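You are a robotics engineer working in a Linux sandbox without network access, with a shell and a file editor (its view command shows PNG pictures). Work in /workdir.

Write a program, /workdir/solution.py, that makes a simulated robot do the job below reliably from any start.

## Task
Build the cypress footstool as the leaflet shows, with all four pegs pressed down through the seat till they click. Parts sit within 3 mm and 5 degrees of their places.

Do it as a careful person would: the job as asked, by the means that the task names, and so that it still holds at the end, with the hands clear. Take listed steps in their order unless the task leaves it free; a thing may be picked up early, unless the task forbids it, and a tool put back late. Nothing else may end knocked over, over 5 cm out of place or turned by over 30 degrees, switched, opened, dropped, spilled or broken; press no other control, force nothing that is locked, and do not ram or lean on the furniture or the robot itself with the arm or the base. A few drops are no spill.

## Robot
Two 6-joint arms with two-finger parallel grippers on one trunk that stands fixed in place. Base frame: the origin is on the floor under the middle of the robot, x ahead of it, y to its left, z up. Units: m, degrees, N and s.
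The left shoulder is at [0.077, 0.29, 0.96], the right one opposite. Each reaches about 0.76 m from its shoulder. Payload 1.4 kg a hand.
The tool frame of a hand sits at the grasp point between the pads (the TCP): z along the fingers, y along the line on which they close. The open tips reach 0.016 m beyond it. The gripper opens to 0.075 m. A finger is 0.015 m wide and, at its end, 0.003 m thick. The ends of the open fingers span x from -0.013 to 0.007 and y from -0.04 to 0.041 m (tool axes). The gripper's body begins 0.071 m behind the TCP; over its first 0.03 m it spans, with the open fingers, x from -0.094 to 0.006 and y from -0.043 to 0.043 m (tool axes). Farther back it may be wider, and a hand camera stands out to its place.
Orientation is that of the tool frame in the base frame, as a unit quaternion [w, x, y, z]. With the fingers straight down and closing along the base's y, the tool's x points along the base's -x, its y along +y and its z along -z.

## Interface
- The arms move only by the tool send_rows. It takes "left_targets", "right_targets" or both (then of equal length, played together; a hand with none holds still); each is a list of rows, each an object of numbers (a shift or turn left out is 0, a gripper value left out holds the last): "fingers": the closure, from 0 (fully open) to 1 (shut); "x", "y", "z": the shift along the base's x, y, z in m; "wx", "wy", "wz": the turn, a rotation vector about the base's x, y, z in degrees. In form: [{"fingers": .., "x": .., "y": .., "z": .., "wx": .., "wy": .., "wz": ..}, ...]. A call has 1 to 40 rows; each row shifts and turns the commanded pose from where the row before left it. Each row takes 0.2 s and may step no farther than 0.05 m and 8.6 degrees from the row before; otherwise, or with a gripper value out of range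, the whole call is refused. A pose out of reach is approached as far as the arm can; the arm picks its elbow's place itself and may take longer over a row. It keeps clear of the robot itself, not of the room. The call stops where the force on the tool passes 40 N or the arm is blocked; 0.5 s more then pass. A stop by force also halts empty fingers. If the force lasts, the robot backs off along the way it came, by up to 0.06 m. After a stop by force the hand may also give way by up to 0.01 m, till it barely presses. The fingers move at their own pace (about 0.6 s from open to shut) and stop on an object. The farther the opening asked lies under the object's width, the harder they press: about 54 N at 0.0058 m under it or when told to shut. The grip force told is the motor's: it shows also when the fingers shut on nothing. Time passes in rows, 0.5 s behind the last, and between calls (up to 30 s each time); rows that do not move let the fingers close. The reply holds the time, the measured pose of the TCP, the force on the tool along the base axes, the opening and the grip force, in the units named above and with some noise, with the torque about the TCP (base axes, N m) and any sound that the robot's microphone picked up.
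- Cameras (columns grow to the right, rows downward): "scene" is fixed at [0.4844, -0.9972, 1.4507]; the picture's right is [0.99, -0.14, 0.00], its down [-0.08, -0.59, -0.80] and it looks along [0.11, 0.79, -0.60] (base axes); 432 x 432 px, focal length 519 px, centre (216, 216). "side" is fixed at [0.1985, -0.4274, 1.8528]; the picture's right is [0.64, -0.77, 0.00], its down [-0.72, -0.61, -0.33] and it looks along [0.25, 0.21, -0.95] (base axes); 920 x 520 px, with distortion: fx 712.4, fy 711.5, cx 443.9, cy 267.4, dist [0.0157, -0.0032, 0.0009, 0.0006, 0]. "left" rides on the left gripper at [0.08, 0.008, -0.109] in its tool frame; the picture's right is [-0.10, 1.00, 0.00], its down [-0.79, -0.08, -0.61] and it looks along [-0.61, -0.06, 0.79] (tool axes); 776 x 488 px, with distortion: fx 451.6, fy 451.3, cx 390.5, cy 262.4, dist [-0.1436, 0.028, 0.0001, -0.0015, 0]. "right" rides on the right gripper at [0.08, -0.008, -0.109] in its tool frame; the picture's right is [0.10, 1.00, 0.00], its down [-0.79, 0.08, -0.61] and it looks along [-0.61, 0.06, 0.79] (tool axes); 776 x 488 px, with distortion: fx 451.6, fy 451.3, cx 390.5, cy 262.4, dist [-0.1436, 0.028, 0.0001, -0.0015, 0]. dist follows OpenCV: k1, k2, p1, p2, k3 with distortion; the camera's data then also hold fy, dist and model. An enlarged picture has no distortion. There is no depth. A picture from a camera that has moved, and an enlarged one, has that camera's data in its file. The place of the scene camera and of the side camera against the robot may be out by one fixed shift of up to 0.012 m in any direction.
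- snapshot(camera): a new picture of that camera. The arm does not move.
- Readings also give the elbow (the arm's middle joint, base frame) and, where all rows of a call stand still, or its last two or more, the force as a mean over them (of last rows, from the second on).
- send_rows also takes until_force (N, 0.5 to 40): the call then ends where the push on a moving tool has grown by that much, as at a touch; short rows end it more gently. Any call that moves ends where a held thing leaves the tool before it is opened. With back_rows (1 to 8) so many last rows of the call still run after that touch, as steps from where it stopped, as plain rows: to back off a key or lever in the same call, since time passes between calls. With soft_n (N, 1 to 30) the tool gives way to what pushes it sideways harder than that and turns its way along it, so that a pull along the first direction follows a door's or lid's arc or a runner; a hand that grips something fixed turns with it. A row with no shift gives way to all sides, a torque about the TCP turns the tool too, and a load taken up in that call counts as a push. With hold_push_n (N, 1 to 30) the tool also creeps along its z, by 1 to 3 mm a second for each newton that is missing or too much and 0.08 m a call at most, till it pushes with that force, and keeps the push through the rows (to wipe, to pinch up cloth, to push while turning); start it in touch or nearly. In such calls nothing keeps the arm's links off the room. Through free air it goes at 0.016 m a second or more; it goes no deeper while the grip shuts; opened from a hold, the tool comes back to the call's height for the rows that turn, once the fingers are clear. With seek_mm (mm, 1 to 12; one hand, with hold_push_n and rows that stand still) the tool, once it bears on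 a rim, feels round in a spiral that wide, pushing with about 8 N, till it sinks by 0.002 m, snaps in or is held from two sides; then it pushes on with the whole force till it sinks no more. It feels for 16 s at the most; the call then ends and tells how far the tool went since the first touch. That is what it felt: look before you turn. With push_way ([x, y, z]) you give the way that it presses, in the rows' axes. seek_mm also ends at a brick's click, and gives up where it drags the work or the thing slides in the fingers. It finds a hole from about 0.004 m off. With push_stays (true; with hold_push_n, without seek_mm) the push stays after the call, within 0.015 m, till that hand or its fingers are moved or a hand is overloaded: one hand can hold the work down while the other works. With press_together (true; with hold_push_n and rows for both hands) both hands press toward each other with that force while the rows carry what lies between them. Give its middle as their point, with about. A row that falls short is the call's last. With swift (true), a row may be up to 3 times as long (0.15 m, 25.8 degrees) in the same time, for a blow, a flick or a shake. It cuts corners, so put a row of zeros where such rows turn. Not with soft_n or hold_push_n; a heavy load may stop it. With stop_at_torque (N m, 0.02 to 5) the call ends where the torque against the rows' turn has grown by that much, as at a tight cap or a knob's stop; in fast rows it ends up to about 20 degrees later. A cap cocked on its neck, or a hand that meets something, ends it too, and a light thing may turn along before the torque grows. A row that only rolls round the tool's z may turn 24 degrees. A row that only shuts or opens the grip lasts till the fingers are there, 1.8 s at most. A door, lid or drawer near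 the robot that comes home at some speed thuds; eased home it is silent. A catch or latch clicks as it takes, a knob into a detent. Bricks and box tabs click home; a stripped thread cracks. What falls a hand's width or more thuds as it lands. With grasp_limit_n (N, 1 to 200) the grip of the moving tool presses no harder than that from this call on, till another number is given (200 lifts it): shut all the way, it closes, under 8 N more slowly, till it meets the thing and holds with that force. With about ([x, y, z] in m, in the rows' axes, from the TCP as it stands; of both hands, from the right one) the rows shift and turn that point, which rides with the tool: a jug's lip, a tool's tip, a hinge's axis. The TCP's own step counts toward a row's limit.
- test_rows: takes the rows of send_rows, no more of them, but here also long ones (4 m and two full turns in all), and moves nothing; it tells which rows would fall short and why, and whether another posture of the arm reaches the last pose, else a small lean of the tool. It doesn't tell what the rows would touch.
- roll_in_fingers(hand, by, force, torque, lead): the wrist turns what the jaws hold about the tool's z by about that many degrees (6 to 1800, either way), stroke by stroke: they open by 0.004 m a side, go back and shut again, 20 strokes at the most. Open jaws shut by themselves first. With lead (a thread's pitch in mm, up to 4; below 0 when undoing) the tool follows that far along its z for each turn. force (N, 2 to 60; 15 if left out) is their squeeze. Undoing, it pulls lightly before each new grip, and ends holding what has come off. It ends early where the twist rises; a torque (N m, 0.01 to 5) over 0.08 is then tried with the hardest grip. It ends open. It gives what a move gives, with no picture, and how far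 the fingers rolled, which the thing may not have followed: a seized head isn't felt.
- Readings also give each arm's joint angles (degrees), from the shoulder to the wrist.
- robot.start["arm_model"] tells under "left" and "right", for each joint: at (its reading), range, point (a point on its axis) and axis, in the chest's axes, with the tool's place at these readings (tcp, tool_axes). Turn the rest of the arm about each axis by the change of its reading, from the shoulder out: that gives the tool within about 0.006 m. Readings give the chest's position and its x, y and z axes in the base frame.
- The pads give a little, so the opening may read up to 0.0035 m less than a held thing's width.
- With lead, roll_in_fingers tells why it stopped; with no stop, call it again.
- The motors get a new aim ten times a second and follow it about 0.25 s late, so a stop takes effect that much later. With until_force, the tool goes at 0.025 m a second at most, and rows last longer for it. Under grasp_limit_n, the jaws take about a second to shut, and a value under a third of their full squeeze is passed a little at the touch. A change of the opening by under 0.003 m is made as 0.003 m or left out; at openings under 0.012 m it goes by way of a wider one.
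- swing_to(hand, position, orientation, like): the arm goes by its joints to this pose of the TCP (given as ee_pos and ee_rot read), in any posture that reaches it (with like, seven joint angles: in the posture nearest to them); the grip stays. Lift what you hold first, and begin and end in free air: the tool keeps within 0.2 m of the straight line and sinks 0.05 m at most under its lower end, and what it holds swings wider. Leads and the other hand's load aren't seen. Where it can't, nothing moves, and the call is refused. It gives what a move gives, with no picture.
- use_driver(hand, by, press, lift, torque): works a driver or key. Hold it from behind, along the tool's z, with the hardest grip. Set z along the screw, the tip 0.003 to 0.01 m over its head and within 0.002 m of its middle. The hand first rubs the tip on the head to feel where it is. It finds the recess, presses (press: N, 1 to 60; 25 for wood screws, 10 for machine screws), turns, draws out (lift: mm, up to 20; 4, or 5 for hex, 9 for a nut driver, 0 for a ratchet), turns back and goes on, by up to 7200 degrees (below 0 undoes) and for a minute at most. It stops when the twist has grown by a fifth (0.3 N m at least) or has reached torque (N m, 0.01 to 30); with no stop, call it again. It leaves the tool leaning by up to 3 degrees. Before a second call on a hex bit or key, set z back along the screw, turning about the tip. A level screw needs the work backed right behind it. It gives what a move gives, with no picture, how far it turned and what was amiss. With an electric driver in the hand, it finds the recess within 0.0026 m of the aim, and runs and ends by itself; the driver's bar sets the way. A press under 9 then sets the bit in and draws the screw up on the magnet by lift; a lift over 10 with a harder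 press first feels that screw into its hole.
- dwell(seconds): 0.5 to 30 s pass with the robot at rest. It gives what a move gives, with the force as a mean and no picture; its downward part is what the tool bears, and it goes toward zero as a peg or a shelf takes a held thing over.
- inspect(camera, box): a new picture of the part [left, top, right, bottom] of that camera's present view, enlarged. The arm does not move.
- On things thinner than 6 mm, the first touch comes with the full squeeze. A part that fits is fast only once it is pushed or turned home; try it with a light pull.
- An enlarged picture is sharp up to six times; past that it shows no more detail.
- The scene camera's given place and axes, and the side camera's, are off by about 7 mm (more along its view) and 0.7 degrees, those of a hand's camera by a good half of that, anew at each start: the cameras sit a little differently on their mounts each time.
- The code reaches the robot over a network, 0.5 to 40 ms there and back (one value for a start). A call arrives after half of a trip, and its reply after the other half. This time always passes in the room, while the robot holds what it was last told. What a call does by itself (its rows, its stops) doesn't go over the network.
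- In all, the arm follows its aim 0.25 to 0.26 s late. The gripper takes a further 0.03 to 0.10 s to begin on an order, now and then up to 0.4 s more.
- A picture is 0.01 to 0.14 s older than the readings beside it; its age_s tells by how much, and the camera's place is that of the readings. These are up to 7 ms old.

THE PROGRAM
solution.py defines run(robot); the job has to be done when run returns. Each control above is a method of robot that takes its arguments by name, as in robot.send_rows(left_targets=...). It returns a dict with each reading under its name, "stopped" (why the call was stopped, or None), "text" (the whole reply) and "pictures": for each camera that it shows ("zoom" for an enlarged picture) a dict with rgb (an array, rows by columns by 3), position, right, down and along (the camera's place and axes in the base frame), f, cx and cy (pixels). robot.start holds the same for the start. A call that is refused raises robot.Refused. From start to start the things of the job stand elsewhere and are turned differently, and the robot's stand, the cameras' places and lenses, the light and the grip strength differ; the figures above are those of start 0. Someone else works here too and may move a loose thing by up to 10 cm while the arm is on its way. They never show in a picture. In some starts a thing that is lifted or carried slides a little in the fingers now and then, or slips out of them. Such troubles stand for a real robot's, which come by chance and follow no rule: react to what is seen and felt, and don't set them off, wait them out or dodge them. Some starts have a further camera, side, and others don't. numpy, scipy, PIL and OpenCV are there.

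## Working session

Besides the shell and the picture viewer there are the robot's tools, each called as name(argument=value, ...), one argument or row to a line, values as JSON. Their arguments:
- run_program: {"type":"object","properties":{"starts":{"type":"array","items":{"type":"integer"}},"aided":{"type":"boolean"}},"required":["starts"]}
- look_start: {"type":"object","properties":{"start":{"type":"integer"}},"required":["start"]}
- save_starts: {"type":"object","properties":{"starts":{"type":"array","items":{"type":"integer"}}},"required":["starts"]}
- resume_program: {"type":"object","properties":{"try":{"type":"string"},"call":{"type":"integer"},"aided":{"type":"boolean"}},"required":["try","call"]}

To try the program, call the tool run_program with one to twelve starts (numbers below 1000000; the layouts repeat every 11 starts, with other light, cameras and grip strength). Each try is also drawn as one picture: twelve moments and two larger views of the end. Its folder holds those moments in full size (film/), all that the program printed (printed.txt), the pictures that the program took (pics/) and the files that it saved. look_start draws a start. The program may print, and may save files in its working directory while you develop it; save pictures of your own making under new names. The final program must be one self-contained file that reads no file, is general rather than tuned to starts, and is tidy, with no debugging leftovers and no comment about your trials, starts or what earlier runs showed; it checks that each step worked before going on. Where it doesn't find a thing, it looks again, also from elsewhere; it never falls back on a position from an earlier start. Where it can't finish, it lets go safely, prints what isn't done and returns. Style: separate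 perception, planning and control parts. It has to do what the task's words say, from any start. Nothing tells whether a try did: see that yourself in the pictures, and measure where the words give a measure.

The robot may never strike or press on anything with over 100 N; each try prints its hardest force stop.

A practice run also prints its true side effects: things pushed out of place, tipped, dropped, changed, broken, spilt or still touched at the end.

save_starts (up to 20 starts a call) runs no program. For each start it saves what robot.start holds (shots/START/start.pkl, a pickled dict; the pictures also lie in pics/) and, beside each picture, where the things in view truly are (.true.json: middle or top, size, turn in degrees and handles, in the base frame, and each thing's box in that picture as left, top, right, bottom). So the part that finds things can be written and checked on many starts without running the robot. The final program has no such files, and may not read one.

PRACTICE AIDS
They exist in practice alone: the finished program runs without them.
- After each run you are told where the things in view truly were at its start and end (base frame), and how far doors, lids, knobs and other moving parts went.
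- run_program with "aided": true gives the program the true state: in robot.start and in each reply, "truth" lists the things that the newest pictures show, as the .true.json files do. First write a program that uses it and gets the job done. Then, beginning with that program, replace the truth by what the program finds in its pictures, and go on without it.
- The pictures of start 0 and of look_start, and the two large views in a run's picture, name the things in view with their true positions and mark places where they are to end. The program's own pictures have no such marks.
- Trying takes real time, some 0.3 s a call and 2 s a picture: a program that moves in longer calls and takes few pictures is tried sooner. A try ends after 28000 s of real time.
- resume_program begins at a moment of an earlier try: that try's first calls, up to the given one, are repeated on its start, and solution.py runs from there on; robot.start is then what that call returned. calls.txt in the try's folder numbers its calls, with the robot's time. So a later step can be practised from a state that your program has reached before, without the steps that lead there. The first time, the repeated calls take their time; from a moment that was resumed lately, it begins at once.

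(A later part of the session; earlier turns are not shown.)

```bash
cd /workdir; cat src/g3_stool.py src/j_job.py src/i_skills.py src/z_main.py
```

```text
# ======================================================================================
# Planning, third part: how far the stool has come.
# ======================================================================================

SEAT_FIT = 0.0018  # how far the holes of the seat may be from those of the legs


def laid_over(start, points, targets):
    """The upright pose near start that brings points (in its frame) nearest to their targets."""
    points = carry(start, points)
    here, there = points - points.mean(0), targets - targets.mean(0)
    yaw = heading([(here * there)[:, :2].sum(), np.cross(here, there)[:, 2].sum()])
    return upright(*targets.mean(0)[:2], 0, yaw) @ shift(*-points.mean(0)[:2]) @ start


def peg_depth(peg, hole):
    """How far a peg's lower end is down a hole; None if it does not stand in it."""
    local = inverse(hole) @ peg.pose
    depth = PEG_LONG / 2 - local[2, 3]
    return depth if abs(local[2, 2]) > 0.93 and norm(local[:2, 3]) < 0.005 and -0.001 < depth < 0.05 else None


class Progress:
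    """Where the stool is built, and what is in it so far."""

    def __init__(self, site, order):
        self.site, self.order = site, order
        self.built = {}  # the boards that are in, with their places
        self.stool = None  # the four boards as one body, once they are all in
        self.pressed = set()  # the numbers of the holes whose pegs are home

    def is_void(self, bodies):
        """Whether the legs for which this site was chosen have been lost from sight before one of them stood on it."""
        return self.stool is None and not any(leg in bodies for leg in self.built) and any(leg not in bodies for leg, _ in self.order)

    def frame(self, shape):
        """The stool's frame as it matters to the next part of this shape."""
        if self.stool is not None:
            return facing_like(self.stool.pose, self.site)
        poses, places = [facing_like(body.pose, self.site) for body in self.built][:2], list(self.built.values())[:2]
        if len(poses) < 2:
            return levelled(LEG, poses[0]) @ inverse(places[0]) if poses else self.site
        half_span = 0.01 if shape is RAIL else HOLE_SPAN / 2
        marks = np.array([(0, side * half_span, LEG_HIGH) for side in (-1, 1)])
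        return laid_over(self.site, *(np.vstack([carry(where, marks) for where in frames]) for frames in (places, poses)))

    def review(self, bodies):
        """Finds which boards are in their places."""
        legs = [(body, place) for body in [*self.built, *bodies] for place in LEG_PLACES
                if body in bodies and body.shape is LEG and is_at(body.pose, self.site @ place, 0.012, 5) and body.pose[2, 2] > 0.999]
        self.built = dict(legs[:1])
        bridged = any(body.shape is RAIL and body.middle[2] > TABLE + 0.09 and body.pose[2, 2] > 0.9 for body in bodies)
        for shape, fit in ((LEG, PART_FIT if bridged else LEG_FIT), (RAIL, PART_FIT), (SEAT, (SEAT_FIT, 1.5))) * bool(legs):
            step = self._next_board(bodies, shape)
            if not step or not is_at(step.body.pose, self.frame(shape) @ step.places[0], *fit):
                break
            self.built[step.body] = step.places[0]
        self.site = levelled(STOOL, self.frame(SEAT))

    def _next_board(self, bodies, shape):
        places = {LEG: [place for place in LEG_PLACES if not any(place is used for used in self.built.values())],
                  RAIL: [RAIL_PLACE], SEAT: [SEAT_PLACE]}[shape]
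        return next((Step(body, places) for body in bodies if body.shape is shape and body not in self.built), None)

    def holes(self):
        return [self.frame(PEG) @ place for place in HOLE_PLACES]

    def filling(self, pegs):
        """Which loose peg stands in which hole, by the hole's number."""
        return {k: peg for k, hole in enumerate(self.holes()) for peg in pegs if k not in self.pressed and peg_depth(peg, hole) is not None}

    def steps(self, bodies):
        """What is still to be put in, in the leaflet's order."""
        free = [place for k, place in enumerate(HOLE_PLACES) if k not in self.pressed]
        pegs = [Step(body, free) for body in bodies if body.shape is PEG]
        if self.stool is not None:
            return pegs
        legs = [Step(leg, [place]) for leg, place in self.order] if not self.built else [self._next_board(bodies, LEG)]
        return [step for step in legs + [self._next_board(bodies, shape) for shape in (RAIL, SEAT)] if step] + pegs
# ======================================================================================
# The job.
# ======================================================================================

MOST_STEPS, MOST_TROUBLES = 70, 16
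TABLE_POINTS = np.array([(x, y, TABLE) for x in (0.35, 0.5, 0.65) for y in (-0.4, -0.2, 0, 0.2, 0.4)])


class Stuck(Exception):
    """The job cannot be finished."""


class Job:
    def __init__(self, robot):
        self.robot = robot
        self.arms = [Arm(hand, robot.start) for hand in SIDES]
        self.eyes = Eyes(robot, self.arms)
        self.hands = Hands(robot, self.arms, self.eyes)
        self.planner = self.progress = None
        self.working = None  # the arm that is making a move
        self.unsettled = True  # whether the table must be surveyed before the next step
        self.last_places = []  # where things were last known to be that have gone missing
        self.troubles = self.dead_ends = self.searches = 0

    def run(self):
        for _ in range(MOST_STEPS):
            try:
                if not self.step():
                    return
                self.dead_ends = 0
            except (Mishap, NoPlan) as trouble:
                self.note(trouble)

    def note(self, trouble):
        print(f"Looking again: {trouble}.")
        self.unsettled = True
        self.troubles += 1
        if isinstance(trouble, Dropped):
            self.last_places.append(trouble.body.middle)
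            self.eyes.bodies.remove(trouble.body)
        elif isinstance(trouble, NoPlan):
            self.dead_ends += 1
            if self.progress and self.progress.stool is None and len(self.progress.built) < 3:
                self.progress = None
        elif self.working is not None:
            self.working.failures.append(self.working.joints)
        if self.troubles > MOST_TROUBLES or self.dead_ends > 2:
            raise Stuck(str(trouble))

    def step(self):
        """Makes the next move; False if none is left."""
        surveyed, self.working = self.unsettled, None
        if self.unsettled:
            self.recover()
        self.review()
        progress = self.progress
        if len(progress.pressed) == len(HOLE_PLACES):
            return False
        for number, peg in progress.filling(self.eyes.all(PEG)).items():
            self.press(number, peg)
            return True
        move = self.next_move()
        arm, body = move.arm, move.body
        self.hands.make_way(arm, move.tools())
        if not surveyed:
            self.glance(self.hands.other(arm))
        self.working = arm
        if isinstance(move, Drag):
            self.hands.drag(move)
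            return True
        if body.shape is STOOL:
            self.hands.shove(move)
            return True
        self.hands.take(arm, body, move.grip)
        built = [progress.stool] if progress.stool else list(progress.built)
        if move.place is None or not built:
            self.hands.put_down(arm, move.goal)
        else:
            in_stool = inverse(progress.site) @ move.goal
            self.hands.fit_in(arm, lambda: progress.frame(body.shape) @ in_stool, built)
        return True

    def layout(self):
        return {body: body.pose for body in self.eyes.solids()}

    def review(self):
        """Works out how far the stool has come, choosing its place first if it has none."""
        eyes = self.eyes
        if self.progress is None or self.progress.is_void(eyes.bodies):
            parts = eyes.all(LEG), *eyes.all(RAIL), *eyes.all(SEAT), eyes.all(PEG)
            self.progress = Progress(*self.planner.choose_site(self.layout(), parts))
        progress = self.progress
        if STOOL not in eyes.kit:
            progress.review(eyes.bodies)
            if len(progress.built) < 4:
                return
            for body in progress.built:
                eyes.retire(body)
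            eyes.kit[STOOL] = 1
            eyes.add(Body(STOOL, levelled(STOOL, body.pose @ inverse(SEAT_PLACE))), SURVEYED)
        progress.stool, = eyes.all(STOOL)
        progress.site = progress.frame(PEG)

    def next_move(self):
        progress = self.progress
        steps = progress.steps(self.eyes.bodies)
        if not steps:
            raise NoPlan("a peg is missing")
        for peg in self.eyes.all(PEG):
            if on_end(peg.pose):
                peg.pose = self.planner.handiest_turn(self.layout(), peg)
        try:
            return next(self.planner.plan(self.layout(), progress.site, steps))
        except NoPlan:
            if len(progress.pressed) < 2:
                raise
            turned = inverse(progress.stool.pose) @ progress.site
            return self.planner.uncover(self.layout(), progress.stool, Step(steps[0].body, [turned @ place for place in steps[0].places]))

    def press(self, number, peg):
        progress = self.progress
        move = self.planner.plan_press(self.layout(), peg, progress.holes()[number])
        self.hands.make_way(move.arm, [pose(move.rotation, peg.middle)])
        self.working = move.arm
        if not self.hands.press(move, lambda: progress.holes()[number], progress.stool):
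            raise Mishap("a peg did not click")
        progress.pressed.add(number)
        self.eyes.retire(peg)

    def trusted(self):
        """The boards that the one on top of them vouches for."""
        built = list(self.progress.built) if self.progress else []
        return built[:2] if len(built) > 2 and built[2] in self.eyes.bodies else []

    def glance(self, idle_arm):
        """Checks that nothing has been moved since the last step."""
        views = [self.eyes.view(camera) for camera in (self.eyes.fixed[0], self.eyes.on_hand[idle_arm])]
        for body in self.eyes.misplaced(views, self.trusted()):
            raise Mishap(f"the {NAMES[body.shape]} is not where it was")

    def recover(self):
        """Clears the hands away, finds where everything is, and puts back what a hand still holds."""
        for arm in self.arms:
            self.hands.withdraw(arm)
        self.survey()
        for arm in self.arms:
            if arm.load is not None:
                self.hands.put_down(arm, arm.origin)
        if set(self.eyes.missing()) - {BLOCK}:
            self.search()
        for shape in set(self.eyes.missing()) - {BLOCK, PEG}:
            raise NoPlan(f"the {NAMES[shape]} is not to be seen")
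        self.planner = Planner(self.arms, self.eyes.table)
        self.unsettled = False

    def survey(self):
        eyes = self.eyes
        for arm in self.arms:
            if arm.load is None:
                self.rest(arm)
        views = [eyes.view(camera) for camera in eyes.fixed]
        for camera in eyes.on_hand.values():
            picture = eyes.picture(camera)
            if eyes.table is None:
                camera.calibrate([picture, self.robot.start["pictures"][camera.name]])
            views.append(eyes.view(camera, picture))
        known = list(eyes.bodies)
        for body in known:
            eyes.unsure(body, SURVEYED)
        eyes.take_stock(views, self.trusted() + [arm.load for arm in self.arms])
        self.last_places += [body.middle for body in known if body not in eyes.bodies]

    def search(self):
        """Takes a hand's camera over the table, and down beside the stool, till nothing is missing."""
        eyes = self.eyes
        self.searches += 1
        targets = [(np.r_[place[:2], TABLE], False) for place in self.last_places[::-1][:2]]
        if self.searches <= 3:
            targets += [(point, False) for point in TABLE_POINTS if point[0] != 0.5]
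            targets += [(stool.pose[:3, 3], True) for stool in eyes.all(STOOL)]
        for target, low in targets:
            for arm in sorted(self.arms, key=lambda arm: -SIDES[arm.hand] * target[1]):
                self.hands.park(self.hands.other(arm), target, [target], [target])
                joints = choose_viewpoint(arm, target, self.hands.obstacles(arm), low)
                if joints is not None:
                    self.hands.travel(arm, joints)
                    eyes.take_stock([eyes.view(eyes.on_hand[arm])], eyes.bodies[:])
                    if not set(eyes.missing()) - {BLOCK}:
                        return
                    if not low:
                        break

    def leave(self):
        """Lets go of whatever is held, and takes the hands away."""
        for arm in self.arms:
            for action in (self.hands.set_free, self.hands.withdraw, self.rest):
                try:
                    action(arm)
                except Mishap as trouble:
                    print(f"While clearing away: {trouble}.")

    def rest(self, arm):
        self.hands.park(arm, np.array([0.47, SIDES[arm.hand] * 0.2, TABLE]), TABLE_POINTS + 0.02 * Z)

    def report(self):
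        progress = self.progress
        boards = 0 if progress is None else 4 if progress.stool else len(progress.built)
        pegs = len(progress.pressed) if progress else 0
        undone = ["the first leg", "the second leg", "the rail", "the seat"][boards:] + [f"{4 - pegs} of the 4 pegs"] * (pegs < 4)
        print("Not done: " + ", ".join(undone) + "." if undone else "The stool is built, and all four pegs have clicked home.")
# ======================================================================================
# Control, second part: what a hand does with a part.
# ======================================================================================

TOUCH = 8  # N
FIRST_SQUEEZE, FULL_SQUEEZE = 6, 200  # N; a hard grip would shoot away a peg that is caught by its bevel
HOLES_IN_LINE = 0.0011  # the seat is set down again if its holes are farther from those of the legs
POISED = {LEG: 0.003, RAIL: 0.034, SEAT: 0.008, PEG: PEG_STARTED + 0.004}  # heights over a part's place for the last look
SHORTFALL = {RAIL: 0.004, SEAT: 0.0025, PEG: 0.005}  # a part that stops this far above its place has met something


def squared_to_pads(shape, in_hand, grip):
    """Where a part lies in the hand once the pads have shut on it."""
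    if shape is PEG and grip.width == PEG_THICK:
        rotation = aligning(in_hand[:3, 2], in_hand[:3, 2] * [1, 0, 1])
    else:
        normal = in_hand[:3, :3] @ grip.tool[:3, 1] if shape is not PEG else in_hand[:3, 2]
        rotation = aligning(normal, Y * np.sign(normal[1]))
    squared = pose(rotation) @ in_hand
    squared[1, 3] = inverse(grip.tool)[1, 3]
    return squared


def around(point, reach):
    return point + reach * np.vstack([np.eye(3), -np.eye(3)])


class Hands:
    def __init__(self, robot, arms, eyes):
        self.arms, self.eyes, self.mover = arms, eyes, Mover(robot)

    def other(self, arm):
        return self.arms[arm is self.arms[0]]

    def obstacles(self, arm, *without):
        bodies = [body for body in self.eyes.solids() if body is not arm.load and body not in without]
        return [(body.shape, body.pose) for body in bodies] + arm_obstacles(self.other(arm))

    def travel(self, arm, joints, opening=None):
        way = None
        if joint_room(joints) > -5:
            way = WayFinder(arm, joints, self.obstacles(arm), self.eyes.table, max(arm.opening, opening or 0)).search()
        if way is None:
            arm.failures.append(joints)
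            raise Mishap(f"the {arm.hand} arm finds no free way")
        self.mover.follow(arm, way, opening)

    def park(self, arm, target, watched, busy=()):
        """Takes an arm to where it sees a target and hides none of the watched points from the fixed cameras."""
        lines = [(camera.pose[:3, 3], point) for camera in self.eyes.fixed for point in watched]
        joints = choose_lookout(arm, target, lines, busy)
        if np.abs(joints - arm.joints).max() > 6:
            self.travel(arm, joints, FULL_OPENING)

    def make_way(self, arm, tools):
        """Parks the other arm clear of one that is to work at these poses, looking at the last of them."""
        places = np.array(tools)[:, :3, 3]
        self.park(self.other(arm), places[-1], places[-1:], arm_points(arm, np.nan_to_num(arm.solve(tools))))

    def unseen(self, arm, focus, close=None, watchers=2):
        """Looks for some bodies with a hand's own camera, and with others too if close gives points to enlarge."""
        views = [self.eyes.view(self.eyes.on_hand[arm])]
        if close is not None:
            views += self.eyes.close_views(arm, focus, close, watchers)
        return self.eyes.find_again(views, focus)

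    def look(self, arm, focus, close=None, watchers=2):
        for body in self.unseen(arm, focus, close, watchers):
            raise Mishap(f"the {NAMES[body.shape]} is not where it was expected")

    def approach(self, arm, tool, opening=None):
        """Travels to a true pose, or over it by as much as the arm's height may be in doubt there."""
        margin = 2.5 * arm.height_doubt(np.nan_to_num(arm.solve(tool))) - 0.008
        options = arm.solve([raised(tool, height) for height in np.linspace(max(margin, 0), 0, 4)])
        self.travel(arm, options[np.minimum(arm.room(options), LEAST_ROOM).argmax()], opening)

    def grasp(self, arm, body, grip):
        self.eyes.unsure(body, RELEASED)
        vantage = choose_vantage(arm, body, grip, self.obstacles(arm))
        if vantage is not None:
            self.approach(arm, vantage, grip.opening)
            self.look(arm, [body])
        self.approach(arm, grip.hover(body.pose), grip.opening)
        self.look(arm, [body], None if body.shape is PEG else body.corners, 1)
        self.mover.settle(arm, grip.hover(body.pose), 0.002)
        self.mover.settle(arm, raised(body.pose @ grip.tool, 0.005), 0.0015)
        self.look(arm, [body])
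        where = body.pose
        if body.shape is PEG and not on_end(where):
            self.mover.settle(arm, raised(where @ grip.tool, 0.002), 0.0008)
            if self.mover.lower(arm, 0.008, TOUCH)["stopped"]:
                where = raised(where, np.clip(arm.tool.pose[2, 3] - (where @ grip.tool)[2, 3] + 0.0005, -0.004, 0.004))
        else:
            self.mover.settle(arm, where @ grip.tool, 0.0008)
        self.mover.set_opening(arm, 0.0, grasp_limit_n=FIRST_SQUEEZE)
        self.mover.set_opening(arm, 0.0, grasp_limit_n=FULL_SQUEEZE)
        arm.grip = grip
        if abs(arm.opening - grip.width + 0.001) > 0.004:
            self.back_off(arm)
            raise Mishap(f"the fingers did not shut on the {NAMES[body.shape]}")
        arm.origin = body.pose
        arm.load, arm.in_hand = body, squared_to_pads(body.shape, inverse(arm.tool.pose) @ where, grip)

    def take(self, arm, body, grip):
        self.grasp(arm, body, grip)
        self.mover.settle(arm, raised(arm.tool.pose, 0.003 + (RISE[body.shape] if body.floor is None else LIFT)), 0.003)

    def steer(self, arm, wanted, within, tries=4):
        """Moves the load to a pose."""
        self.mover.settle(arm, wanted @ inverse(arm.in_hand), within, carry(arm.in_hand, arm.load.shape.corners), tries)

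    def line_up(self, arm, aim, height, focus, close):
        """Brings the load to a height over the pose that aim gives, looking and correcting till it is seen there."""
        for _ in range(4):
            self.steer(arm, raised(aim(), height), 0.001)
            self.eyes.unsure(arm.load, SURVEYED)
            self.look(arm, focus, close)
            if miss(arm.load.pose, raised(aim(), height), arm.load.shape.corners) < 0.002:
                return
        raise Mishap(f"the {NAMES[arm.load.shape]} could not be lined up")

    def set_down(self, arm, goal, beyond=0.004):
        """Lowers the load till it rests; gives the height that it then has over its goal."""
        drop = arm.load.pose[2, 3] - goal[2, 3]
        if drop < 0.008 or not self.mover.lower(arm, drop - 0.004, TOUCH, 0.002)["stopped"]:
            self.mover.lower(arm, arm.load.pose[2, 3] - goal[2, 3] + beyond, TOUCH)
        return arm.load.pose[2, 3] - goal[2, 3]

    def back_off(self, arm):
        self.mover.set_opening(arm, arm.grip.opening)
        self.mover.settle(arm, arm.tool.pose @ shift(z=-arm.grip.back_off), 0.005)

    def let_go(self, arm, goal):
        body, arm.load = arm.load, None
        body.floor = TABLE if carry(goal, body.shape.corners)[:, 2].min() < TABLE + 0.01 else None
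        if body.floor is not None:
            body.pose = levelled(body.shape, body.pose)
        self.eyes.unsure(body, RELEASED)
        self.back_off(arm)

    def set_free(self, arm):
        """Sets whatever a hand holds on what lies under it, and lets go."""
        if arm.load is not None:
            self.mover.lower(arm, arm.load.corners[:, 2].min() - TABLE + 0.005, TOUCH, 0.004)
            self.let_go(arm, arm.load.pose)

    def withdraw(self, arm):
        """Lifts an empty hand away from the table, where things may no longer be as they were known."""
        if arm.load is None:
            goal = choose_retreat(arm, self.obstacles(arm))
            if goal[2, 3] > arm.tool.pose[2, 3] + 0.01:
                self.mover.slide(arm, goal)

    def bring(self, arm, wanted):
        self.approach(arm, wanted @ inverse(arm.in_hand))
        self.eyes.unsure(arm.load, RELEASED)

    def put_down(self, arm, goal):
        body = arm.load
        self.bring(arm, raised(goal, LIFT))
        if not self.unseen(arm, [body], np.vstack([body.corners, carry(goal, body.shape.corners)]), 1):
            self.steer(arm, raised(goal, 0.004), 0.0015)
        self.set_down(arm, goal, 0.01)
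        self.let_go(arm, goal)
        self.look(arm, [body])

    def fit_in(self, arm, aim, built):
        """Puts the load into the stool, at the pose that aim gives."""
        body = arm.load
        self.bring(arm, raised(aim(), RISE[body.shape]))
        if body.shape is PEG:
            focus, close = [body, built[-1]], around(aim()[:3, 3], 0.055)
        else:
            focus = [body, *built[:2]]
            close = np.vstack([carry(aim(), body.shape.corners), *(part.corners for part in focus)])
        self.look(arm, focus, close)
        height = POISED[body.shape]
        for last_try in (False, False, True):
            self.line_up(arm, aim, height, focus, close)
            if body.shape is LEG:
                self.steer(arm, raised(aim(), 0.001), 0.0006, 12)
                break
            self.steer(arm, raised(aim(), height - 0.001), 0.0007, 10)
            if self.set_down(arm, aim(), 0.0 if body.shape is PEG else 0.004) < SHORTFALL[body.shape]:
                if body.shape is not SEAT or last_try:
                    break
                self.look(arm, focus, close)
                if miss(body.pose, aim(), seat_holes()) < HOLES_IN_LINE:
                    break
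            self.mover.settle(arm, raised(arm.tool.pose, aim()[2, 3] + height - body.pose[2, 3]), 0.003)
        else:
            raise Mishap(f"the {NAMES[body.shape]} does not go in")
        self.let_go(arm, aim())
        for part in built:
            self.eyes.unsure(part, SURVEYED)
        if body.shape is PEG:
            body.pose = raised(aim(), PEG_STARTED - PEG_LOOSE)
        self.look(arm, focus, close)

    def press(self, move, hole, stool):
        """Presses a peg home; tells whether it clicked."""
        arm, peg = move.arm, move.body
        rise = PEG_LONG - peg_depth(peg, hole())
        close = around(hole()[:3, 3], 0.055)

        def over_peg(height):
            return pose(move.rotation, carry(hole(), Z * (rise + height)) - move.rotation @ move.tip)

        self.approach(arm, over_peg(0.018), 0.0)
        self.look(arm, [stool])
        self.mover.settle(arm, over_peg(0.005), 0.001)
        self.look(arm, [stool])
        self.mover.settle(arm, over_peg(0.003), 0.0008)
        clicked = self.mover.push_down(arm, move.tip, rise + 0.014)
        self.mover.settle(arm, over_peg(0.018), 0.005)
        self.eyes.unsure(stool, RELEASED)
        if not clicked:
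            self.eyes.unsure(peg, FRESH)
            self.look(arm, [stool, peg], close)
        return clicked

    def shove(self, move):
        """Slides the stool over the table by its seat, which would come off the pegs if it were lifted."""
        arm, stool = move.arm, move.body
        self.grasp(arm, stool, move.grip)
        self.mover.slide(arm, raised(move.goal, 0.002) @ inverse(arm.in_hand), 0.005, until_force=BLOCKED)
        self.mover.lower(arm, 0.005, TOUCH)
        self.let_go(arm, move.goal)
        self.eyes.unsure(stool, FRESH)
        self.look(arm, [stool], stool.corners)

    def drag(self, move):
        arm, seat = move.arm, move.body
        self.eyes.unsure(seat, RELEASED)
        self.approach(arm, raised(seat.pose @ move.hook, 0.035), 0.0)
        self.look(arm, [seat])
        self.mover.settle(arm, raised(seat.pose @ move.hook, 0.016), 0.0015)
        self.look(arm, [seat])
        self.mover.settle(arm, seat.pose @ move.hook, 0.0015)
        pull = seat.pose[:3, :3] @ move.pull
        self.mover.slide(arm, shift(*pull) @ arm.tool.pose, 0.008)
        self.mover.settle(arm, shift(*-0.005 * unit(pull)) @ arm.tool.pose, 0.003)
        self.mover.settle(arm, raised(arm.tool.pose, 0.035), 0.005)
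        seat.pose = move.goal
        self.eyes.unsure(seat, FRESH)
        self.look(arm, [seat])
def run(robot):
    job = Job(robot)
    try:
        job.run()
    except Stuck as reason:
        print(f"Giving up: {reason}.")
    job.leave()
    job.report()
```

```bash
cd /workdir; cat src/g1_space.py
```

```text
# ======================================================================================
# Planning, first part: room to move, ways through it, and grips.
# ======================================================================================

AMPLE = 0.03  # clearances are not told apart beyond this
RIGHTING = 4.0  # the cost of the grips that serve to stand a fallen board up
LEAST_ROOM, EASY_ROOM = 4.0, 16.0  # degrees to the end of a joint's range


def clearances(points, obstacles):
    """How far each point is from the nearest of some (shape, pose) pairs, up to twice what is ample."""
    columns = np.ascontiguousarray(points.reshape(-1, 3).T)
    squares = np.full(columns.shape[1], (2 * AMPLE) ** 2)
    if len(obstacles) and len(squares):
        corners = spread_over(np.array([where for _, where in obstacles]), np.array([shape.corners for shape, _ in obstacles]))
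        lows, highs = corners.min(1) - 2 * AMPLE, corners.max(1) + 2 * AMPLE
        for k in np.flatnonzero(((lows < columns.max(1)) & (highs > columns.min(1))).all(1)):
            shape, where = obstacles[k]
            near = np.flatnonzero(((columns > lows[k, :, None]) & (columns < highs[k, :, None])).all(0))
            local = where[:3, :3].T @ (columns[:, near] - where[:3, 3:])
            outside = np.maximum(np.maximum(shape.boxes[:, 0, :, None] - local, local - shape.boxes[:, 1, :, None]), 0)
            squares[near] = np.minimum(squares[near], (outside ** 2).sum(1).min(0))
    return np.sqrt(squares).reshape(points.shape[:-1])


@cache
def hand_skin(opening):
    """Points on a hand, in the tool frame, and the room that each needs."""
    groups = [(lump_points(finger_lumps(opening), 0.011), 0.003), (lump_points(palm_lumps(opening), 0.02), 0.007),
              (lump_points(CAMERA_LUMPS + MOTOR_LUMPS, 0.026), 0.008)]
    return np.vstack([points for points, _ in groups]), np.concatenate([np.full(len(points), room) for points, room in groups])


@cache
def outer_skin(shape):
    return lump_points([box_lump(shape.low, shape.high)], 0.014)


HAND_CORNERS = np.array([(x, side * y, z) for x, y, z in ((0.108, 0.02, -0.107), (0.008, 0.04, -0.058), (-0.096, 0.04, -0.058))
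                         for side in (-1, 1)])
ARM_SKINS = {link: lump_points([ARM_LUMPS[link]], 0.05) for link in (2, 3)}
HAND_BLOCK = Shape([[(-0.096, -0.06, -0.2), (0.01, 0.06, FINGER_REACH)], [(0.0, -0.02, -0.14), (0.108, 0.02, -0.107)]])
ARM_BLOCKS = {link: Shape([[corners[0, 0, 0], corners[1, 1, 1]]]) for link, corners in ARM_LUMPS.items()}


def arm_obstacles(arm, joints=None):
    links = arm.links(joints)
    return [(HAND_BLOCK, links[-1])] + [(block, links[link]) for link, block in ARM_BLOCKS.items()]


def link_clearances(links, obstacles):
    """The clearance of the forearm and the wrist, for each of some postures."""
    points = np.concatenate([spread_over(links[link], skin) for link, skin in ARM_SKINS.items()], -2)
    return clearances(points, obstacles).min(-1) - 0.01


def arm_clearance(arm, tools, opening, obstacles):
    """The least clearance of an arm with its tool at these poses. The fingers may touch the table."""
    skin, room = hand_skin(opening)
    points = spread_over(np.asarray(tools), skin)
    above = np.where(room > 0.005, points[..., 2] - TABLE - room, np.where(points[..., 2] < TABLE - 0.001, -1, AMPLE))
    least = min(np.minimum(clearances(points, obstacles) - room, above).min(), AMPLE)
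    return least if least < 0 else min(least, link_clearances(arm.links(arm.solve(tools)), obstacles).min())


def reach_costs(arm, tools):
    """Nothing for poses that the arm reaches with ease, infinite for those that it does not reach."""
    joints = arm.solve(tools)
    room = arm.room(joints)
    return np.where(room < LEAST_ROOM, np.inf, 0.5 * np.clip(1 - room / EASY_ROOM, 0, 1) + 0.3 * arm.failures_near(joints) ** 2)


class WayFinder:
    """Finds ways through the joints' space on which an arm keeps clear, and its load stays low over the bare table."""

    def __init__(self, arm, goal, obstacles, table, opening):
        self.arm, self.obstacles, self.table = arm, obstacles, table
        self.skin, self.room = hand_skin(round(opening, 3))
        self.probes = np.vstack([HAND_CORNERS, Z * FINGER_REACH])
        if arm.load is not None:
            load = carry(arm.in_hand, outer_skin(arm.load.shape))
            self.probes = np.vstack([self.probes, load[-8:], load[:-8:len(load) // 10]])
            self.skin, self.room = np.vstack([self.skin, load]), np.r_[self.room, np.full(len(load), 0.002)]
        self.ends = np.array([arm.joints, goal])
        self.end_tools = arm.links(self.ends)[-1]
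        self.end_gaps = self._clearance(self.ends)

    def search(self):
        """The corners of the way, as joint readings; None if there is none."""
        if self.arm.load is None and self._passable(*self.ends, 0.025):
            return self.ends[1:]
        corners = self._corners()
        for wanted in (0.025, 0.014, 0.006):
            stops = np.vstack([self.ends, corners[self._is_clear(corners, wanted)][:90]])
            costs, passed = self._costs(stops), set()
            for _ in range(700):
                lengths, before = dijkstra(costs, indices=1, return_predecessors=True)
                if np.isinf(lengths[0]):
                    break
                way = [0]
                while way[-1] != 1:
                    way.append(before[way[-1]])
                for first, second in zip(way, way[1:]):
                    if (first, second) not in passed and not self._passable(stops[first], stops[second], wanted):
                        costs[first, second] = costs[second, first] = np.inf
                        break
                    passed.add((first, second))
                else:
                    return stops[way[1:]]
        return None

    def _corners(self):
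        """Joint readings over both ends, and in pairs, one low and one high, scattered between them."""
        chance, count = np.random.default_rng(len(self.arm.failures)), 200
        over = [raised(tool, height) for height in (0.015, 0.035, 0.07, 0.12, 0.17) for tool in self.end_tools]
        shares = chance.uniform(-0.1, 1.1, (count, 1))
        joints = self.ends[0] + (shares + chance.uniform(-0.3, 0.8, (count, 1))).clip(0, 1) * (self.ends[1] - self.ends[0])
        if self.arm.load is None or self.arm.load.shape is PEG:
            joints[:, 3:] += chance.normal(size=(count, 3)) * [12, 5, 15] * chance.uniform(-1, 1.5, (count, 1)).clip(0)
        tools = np.repeat(self.arm.links(joints)[-1][:, None], 2, 1)
        first, last = self.end_tools[:, :3, 3]
        places = (first + shares * (last - first))[:, :2] + chance.normal(size=(count, 2)) * chance.uniform(0.01, 0.12, (count, 1))
        low, high = sorted((first[2], last[2]))
        tools[:, :, :2, 3] = places[:, None]
        tools[:, :, 2, 3] = [low, high] + chance.uniform(size=(count, 2)) ** 2 * [0.08, max(0.95 - high, 0) + 0.1]
        if self.arm.load is not None:
            tools = tools[np.argsort(self._harm(tools).sum(1) * chance.uniform(size=count))]
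        tools = tools.reshape(-1, 4, 4)
        return self.arm.solve(np.vstack([over, tools[np.abs(tools[:, 1, 3]) < 0.58]]))

    def _costs(self, stops):
        """What each straight stretch costs: its length, weighed by the harm that a slip would do on it and by its risk of being blocked."""
        first, second = np.triu_indices(len(stops), 1)
        shares = np.array([0.1, 0.3, 0.5, 0.7, 0.9])[:, None, None]
        tools = self.arm.links(stops[first] + shares * (stops[second] - stops[first]))[-1]
        probes = spread_over(tools, self.probes)
        weights = 1 + 30 * (np.minimum(clearances(probes, self.obstacles), probes[..., 2] - TABLE) < 0.012).any((0, 2))
        if self.arm.load is not None:
            weights = weights * self._harm(tools).mean(0)
        costs = np.zeros((len(stops), len(stops)))
        costs[first, second] = weights * np.linalg.norm((stops[first] - stops[second]) * [1, 1, 1, 0.6, 0.6, 0.4], axis=1) + 6
        return costs + costs.T

    def _harm(self, tools):
        """How bad it would be if the load fell from these poses: it scatters with height, and may hit parts or leave the table."""
        shape, poses = self.arm.load.shape, tools @ self.arm.in_hand
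        corners = spread_over(poses, shape.corners)
        height = (corners[..., 2].min(-1) - TABLE).clip(0)
        lost = self.table.brink(corners[..., 0].min(-1), height) * (1 - 0.65 * poses[..., 2, 2] ** 8)
        points = np.concatenate([corners[..., ::3, :], corners.mean(-2, keepdims=True)], -2)
        points[..., 2] = TABLE + 0.01
        shadows = [(other, pose(where[:3, :3], (*where[:2, 3], TABLE))) for other, where in self.obstacles
                   if (other is STOOL if shape is PEG else isinstance(other, Board))]
        over = clearances(points, shadows).min(-1) < 0.005
        harm = 100 * lost * (1 - 0.6 * over) if shape is PEG else 60 * lost + 3 * over
        return harm + (height / 0.05).clip(0.5) + 8 * ~self.table.holds(corners, -0.01)

    def _clearance(self, joints):
        links = self.arm.links(joints)
        points = spread_over(links[-1], self.skin)
        gaps = (np.minimum(clearances(points, self.obstacles), points[..., 2] - TABLE) - self.room).min(-1)
        return np.minimum(gaps, link_clearances(links, self.obstacles))

    def _is_clear(self, joints, wanted):
        """Near the ends, no more clearance is asked for than these have."""
        clear = self.arm.room(joints) >= min(1.0, *self.arm.room(self.ends) - 1)
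        if clear.any():
            places = self.arm.links(joints[clear])[-1][:, None, :3, 3]
            allowed = (self.end_gaps - 0.002 + 6 * wanted * np.linalg.norm(places - self.end_tools[:, :3, 3], axis=2)).min(1)
            clear[clear] = self._clearance(joints[clear]) >= np.minimum(allowed, wanted)
        return clear

    def _passable(self, first, second, wanted):
        joints = np.linspace(first, second, int(np.abs(second - first).max() / 2) + 3)
        return all(self._is_clear(joints[2::5], wanted)) and all(self._is_clear(joints, wanted))


def camera_aimed(place, target, above_axis=8.0):
    """The tool pose at a place from which its camera has a target a little above the picture's middle."""
    facing = heading(np.subtract(target, place))
    tool = pose(pointing(facing), place)
    for _ in range(3):
        tool = pose(pointing(facing, angle_between(target - carry(tool, HAND_CAMERA), -Z) + above_axis - CAMERA_LEAN), place)
    return tool


def arm_points(arm, joints):
    """The middle of the forearm, the wrist and the TCP."""
    links = arm.links(joints)
    return np.stack([links[2] @ shift(0.12), links[3], links[-1]], -3)[..., :3, 3]


def choose_lookout(arm, target, sight_lines, busy=()):
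    """Joint readings at which an idle arm looks at a target, and leaves these lines of sight and these places free."""
    side = SIDES[arm.hand]
    places = [(x, side * y, z) for x, y in ((0.23, 0.3), (0.25, 0.38), (0.27, 0.47), (0.21, 0.46), (0.18, 0.51)) for z in (1.0, 1.06, 1.12)]
    aimed = [camera_aimed(place, target) for place in places]
    tools = aimed + [pose(turn(Z, side * 20) @ tool[:3, :3], tool[:3, 3]) for tool in aimed] + [pose(pointing(0), place) for place in places]
    lines = np.array([np.linspace(*line, 40) for line in sight_lines])
    options = []
    for joints, askance in zip(arm.solve(tools), np.repeat((0.0, 0.1, 0.6), len(places))):
        if arm.room(joints) >= LEAST_ROOM:
            blocked = (clearances(lines, arm_obstacles(arm, joints)).min(1) < 0.015).mean()
            gaps = np.linalg.norm(arm_points(arm, joints)[:, None] - np.reshape(busy, (-1, 3)), axis=2).min(1, initial=1.0)
            options.append((blocked + 6 * (0.3 - gaps).clip(0).sum() + askance + np.abs(joints - arm.joints).sum() / 1500, joints))
    return min(options, key=lambda option: option[0])[1]


def choose_viewpoint(arm, target, obstacles, low=False):
    """Joint readings at which a hand's camera looks closely at a spot on the table; None if there are none."""
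    outward = heading(target - [SWING_AXIS[0], SIDES[arm.hand] * SWING_AXIS[1], 0])
    stands = itertools.product((0.06, 0.09), (0.14, 0.18)) if low else itertools.product((0.2, 0.24, 0.16), (0.06, 0.12, 0.18))
    for (height, away), aside in itertools.product(stands, (0, 25, -25, 50, -50, 75, -75)):
        tool = camera_aimed(target + Z * height - away * turn(Z, outward + aside)[:, 0], target)
        if arm.room(arm.solve(tool)) >= LEAST_ROOM and arm_clearance(arm, [tool], FULL_OPENING, obstacles) > 0.02:
            return arm.solve(tool)
    return None


def choose_retreat(arm, obstacles):
    """The pose to which a hand can go straight that leaves the table the farthest below it."""
    tool, options = arm.tool.pose, []
    inward = unit(np.array([SWING_AXIS[0], SIDES[arm.hand] * SWING_AXIS[1], tool[2, 3]]) - tool[:3, 3])
    least = min(arm_clearance(arm, [tool], round(arm.opening, 3), obstacles), 0.008) - 0.002
    for way, length in itertools.product((Z, Z + 0.5 * inward, Z - tool[:3, 2], Z - 0.5 * inward), (0.16, 0.12, 0.08, 0.04)):
        tools = np.array([shift(*way / way[2] * length * share) @ tool for share in np.linspace(0.1, 1, 10)])
        if tools[-1, 2, 3] < 1.0 and arm.room(arm.solve(tools)).min() > 0:
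            if arm_clearance(arm, tools, round(arm.opening, 3), obstacles) >= least:
                options.append((length - 0.01 * norm(way[:2]), tools[-1]))
    return max(options, key=lambda option: option[0], default=(0, tool))[1]


def choose_vantage(arm, body, grip, obstacles):
    """A pose from which to see a peg from above before taking it at a slant; None if the grip needs none or has none."""
    hover = grip.hover(body.pose)
    if body.shape is PEG and hover[2, 0] < -0.4:
        for degrees, height in itertools.product((30, 20, 10), (0.03, 0.015, 0.05)):
            tool = shift(*body.middle + Z * height) @ pose(turn(hover[:3, 1], degrees)) @ shift(*-body.middle) @ hover
            if arm.room(arm.solve(tool)) >= LEAST_ROOM and arm_clearance(arm, [tool], grip.opening, obstacles) > 0.012:
                return tool
    return None


@dataclass
class Grip:
    tool: np.ndarray  # in the part's frame
    width: float
    opening: float
    back_off: float  # along the fingers, till they are well clear of the part
    cost: float

    def hover(self, where):
        return where @ self.tool @ shift(z=-self.back_off)


def pinches(shape, tip, up, closing, width, opening, depth, leans, cost=0.0):
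    """Grips from above with the fingers' lowest corner at tip, this deep under the part's top, camera on either side."""
    grips = []
    for side, lean in itertools.product((1, -1), leans):
        rotation = np.c_[np.cross(side * closing, -up), side * closing, -up] @ turn(Y, -lean)
        place = tip + up * 0.007 * abs(math.sin(math.radians(lean))) - rotation[:, 2] * FINGER_REACH
        awkward = max(lean - 15, -lean, 0) / 70
        grip = Grip(pose(rotation, place), width, opening, (depth + 0.022) / math.cos(math.radians(lean)), cost + awkward)
        skin, room = hand_skin(opening)
        if (clearances(carry(grip.tool, skin), [(shape, np.eye(4))]) >= room).all():
            grips.append(grip)
    return grips


def make_grips():
    leans = (-12, 0, 12, 22, 32, 40)
    leg = pinches(LEG, Z * (LEG_HIGH - 0.046), Z, X, LEG_THICK, 0.055, 0.046, leans)
    for y in (-0.04, 0.04):
        leg += pinches(LEG, Y * y + Z * (LEG_HIGH - 0.034), Z, X, LEG_THICK, 0.055, 0.034, leans, 0.35)
    for side in (-1, 1):
        horn, width = Y * side * (LEG_WIDE + LEG_NOTCH) / 4 + Z * LEG_HIGH, (LEG_WIDE - LEG_NOTCH) / 2
        for up in (X, -X):
            leg += pinches(LEG, horn - Z * 0.012 - up * 0.008, up, Y, width, 0.07, 0.019, (0, 15, 28), RIGHTING)
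            slanted = pinches(LEG, horn - Z * 0.02 - up * 0.008, up, Y, width, 0.07, 0.019, (45,), RIGHTING)
            leg += [grip for grip in slanted if grip.tool[2, 2] < 0]
    leg += [grip for up in (Y, -Y) for grip in pinches(LEG, up * 0.02 + Z * 0.08, up, X, LEG_THICK, 0.055, 0.05, (0, 45), RIGHTING)]
    rail = [grip for up in (Y, -Y) for grip in pinches(RAIL, Z * RAIL_HIGH / 2 - up * 0.007, up, Z, RAIL_HIGH, 0.062, 0.016,
                                                       (0, 15, 28, 45), RIGHTING)]
    for x in (0, -0.025, 0.025, -0.05, 0.05):
        rail += pinches(RAIL, X * x + Z * (RAIL_HIGH - 0.026), Z, Y, RAIL_THICK, 0.05, 0.026, leans, 6 * abs(x))
    seat = []
    for x in (0, -0.012, 0.012, -0.024, 0.024):
        seat += pinches(SEAT, X * x + Z * 0.004, Z, Y, 2 * SLOT_INNER, 0.055, 0.018, leans, 10 * abs(x))
    bottom = X * (PEG_THICK / 2 - 0.0003)
    peg = []
    for opening, cost in ((0.032, 0.0), (0.022, 0.2)):
        peg += pinches(PEG, bottom, -X, Y, PEG_THICK, opening, PEG_THICK, (0, 15, 28), cost)
        for end in (-1, 1):
            slanted = pinches(PEG, bottom + Z * end * 0.008, -X, Y, PEG_THICK, opening, PEG_THICK, (45,), cost - 0.4)
            peg += [grip for grip in slanted if grip.tool[2, 2] * end < 0]
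    peg += pinches(PEG, bottom, -X, Z, PEG_LONG, 0.058, PEG_THICK, (0, 15, 28, 38), 0.4)
    stool = [Grip(SEAT_PLACE @ grip.tool, grip.width, grip.opening, grip.back_off, grip.cost) for grip in seat[:len(seat) // 5]]
    return {LEG: leg, RAIL: rail, SEAT: seat, PEG: peg, STOOL: stool}


GRIPS = make_grips()
```

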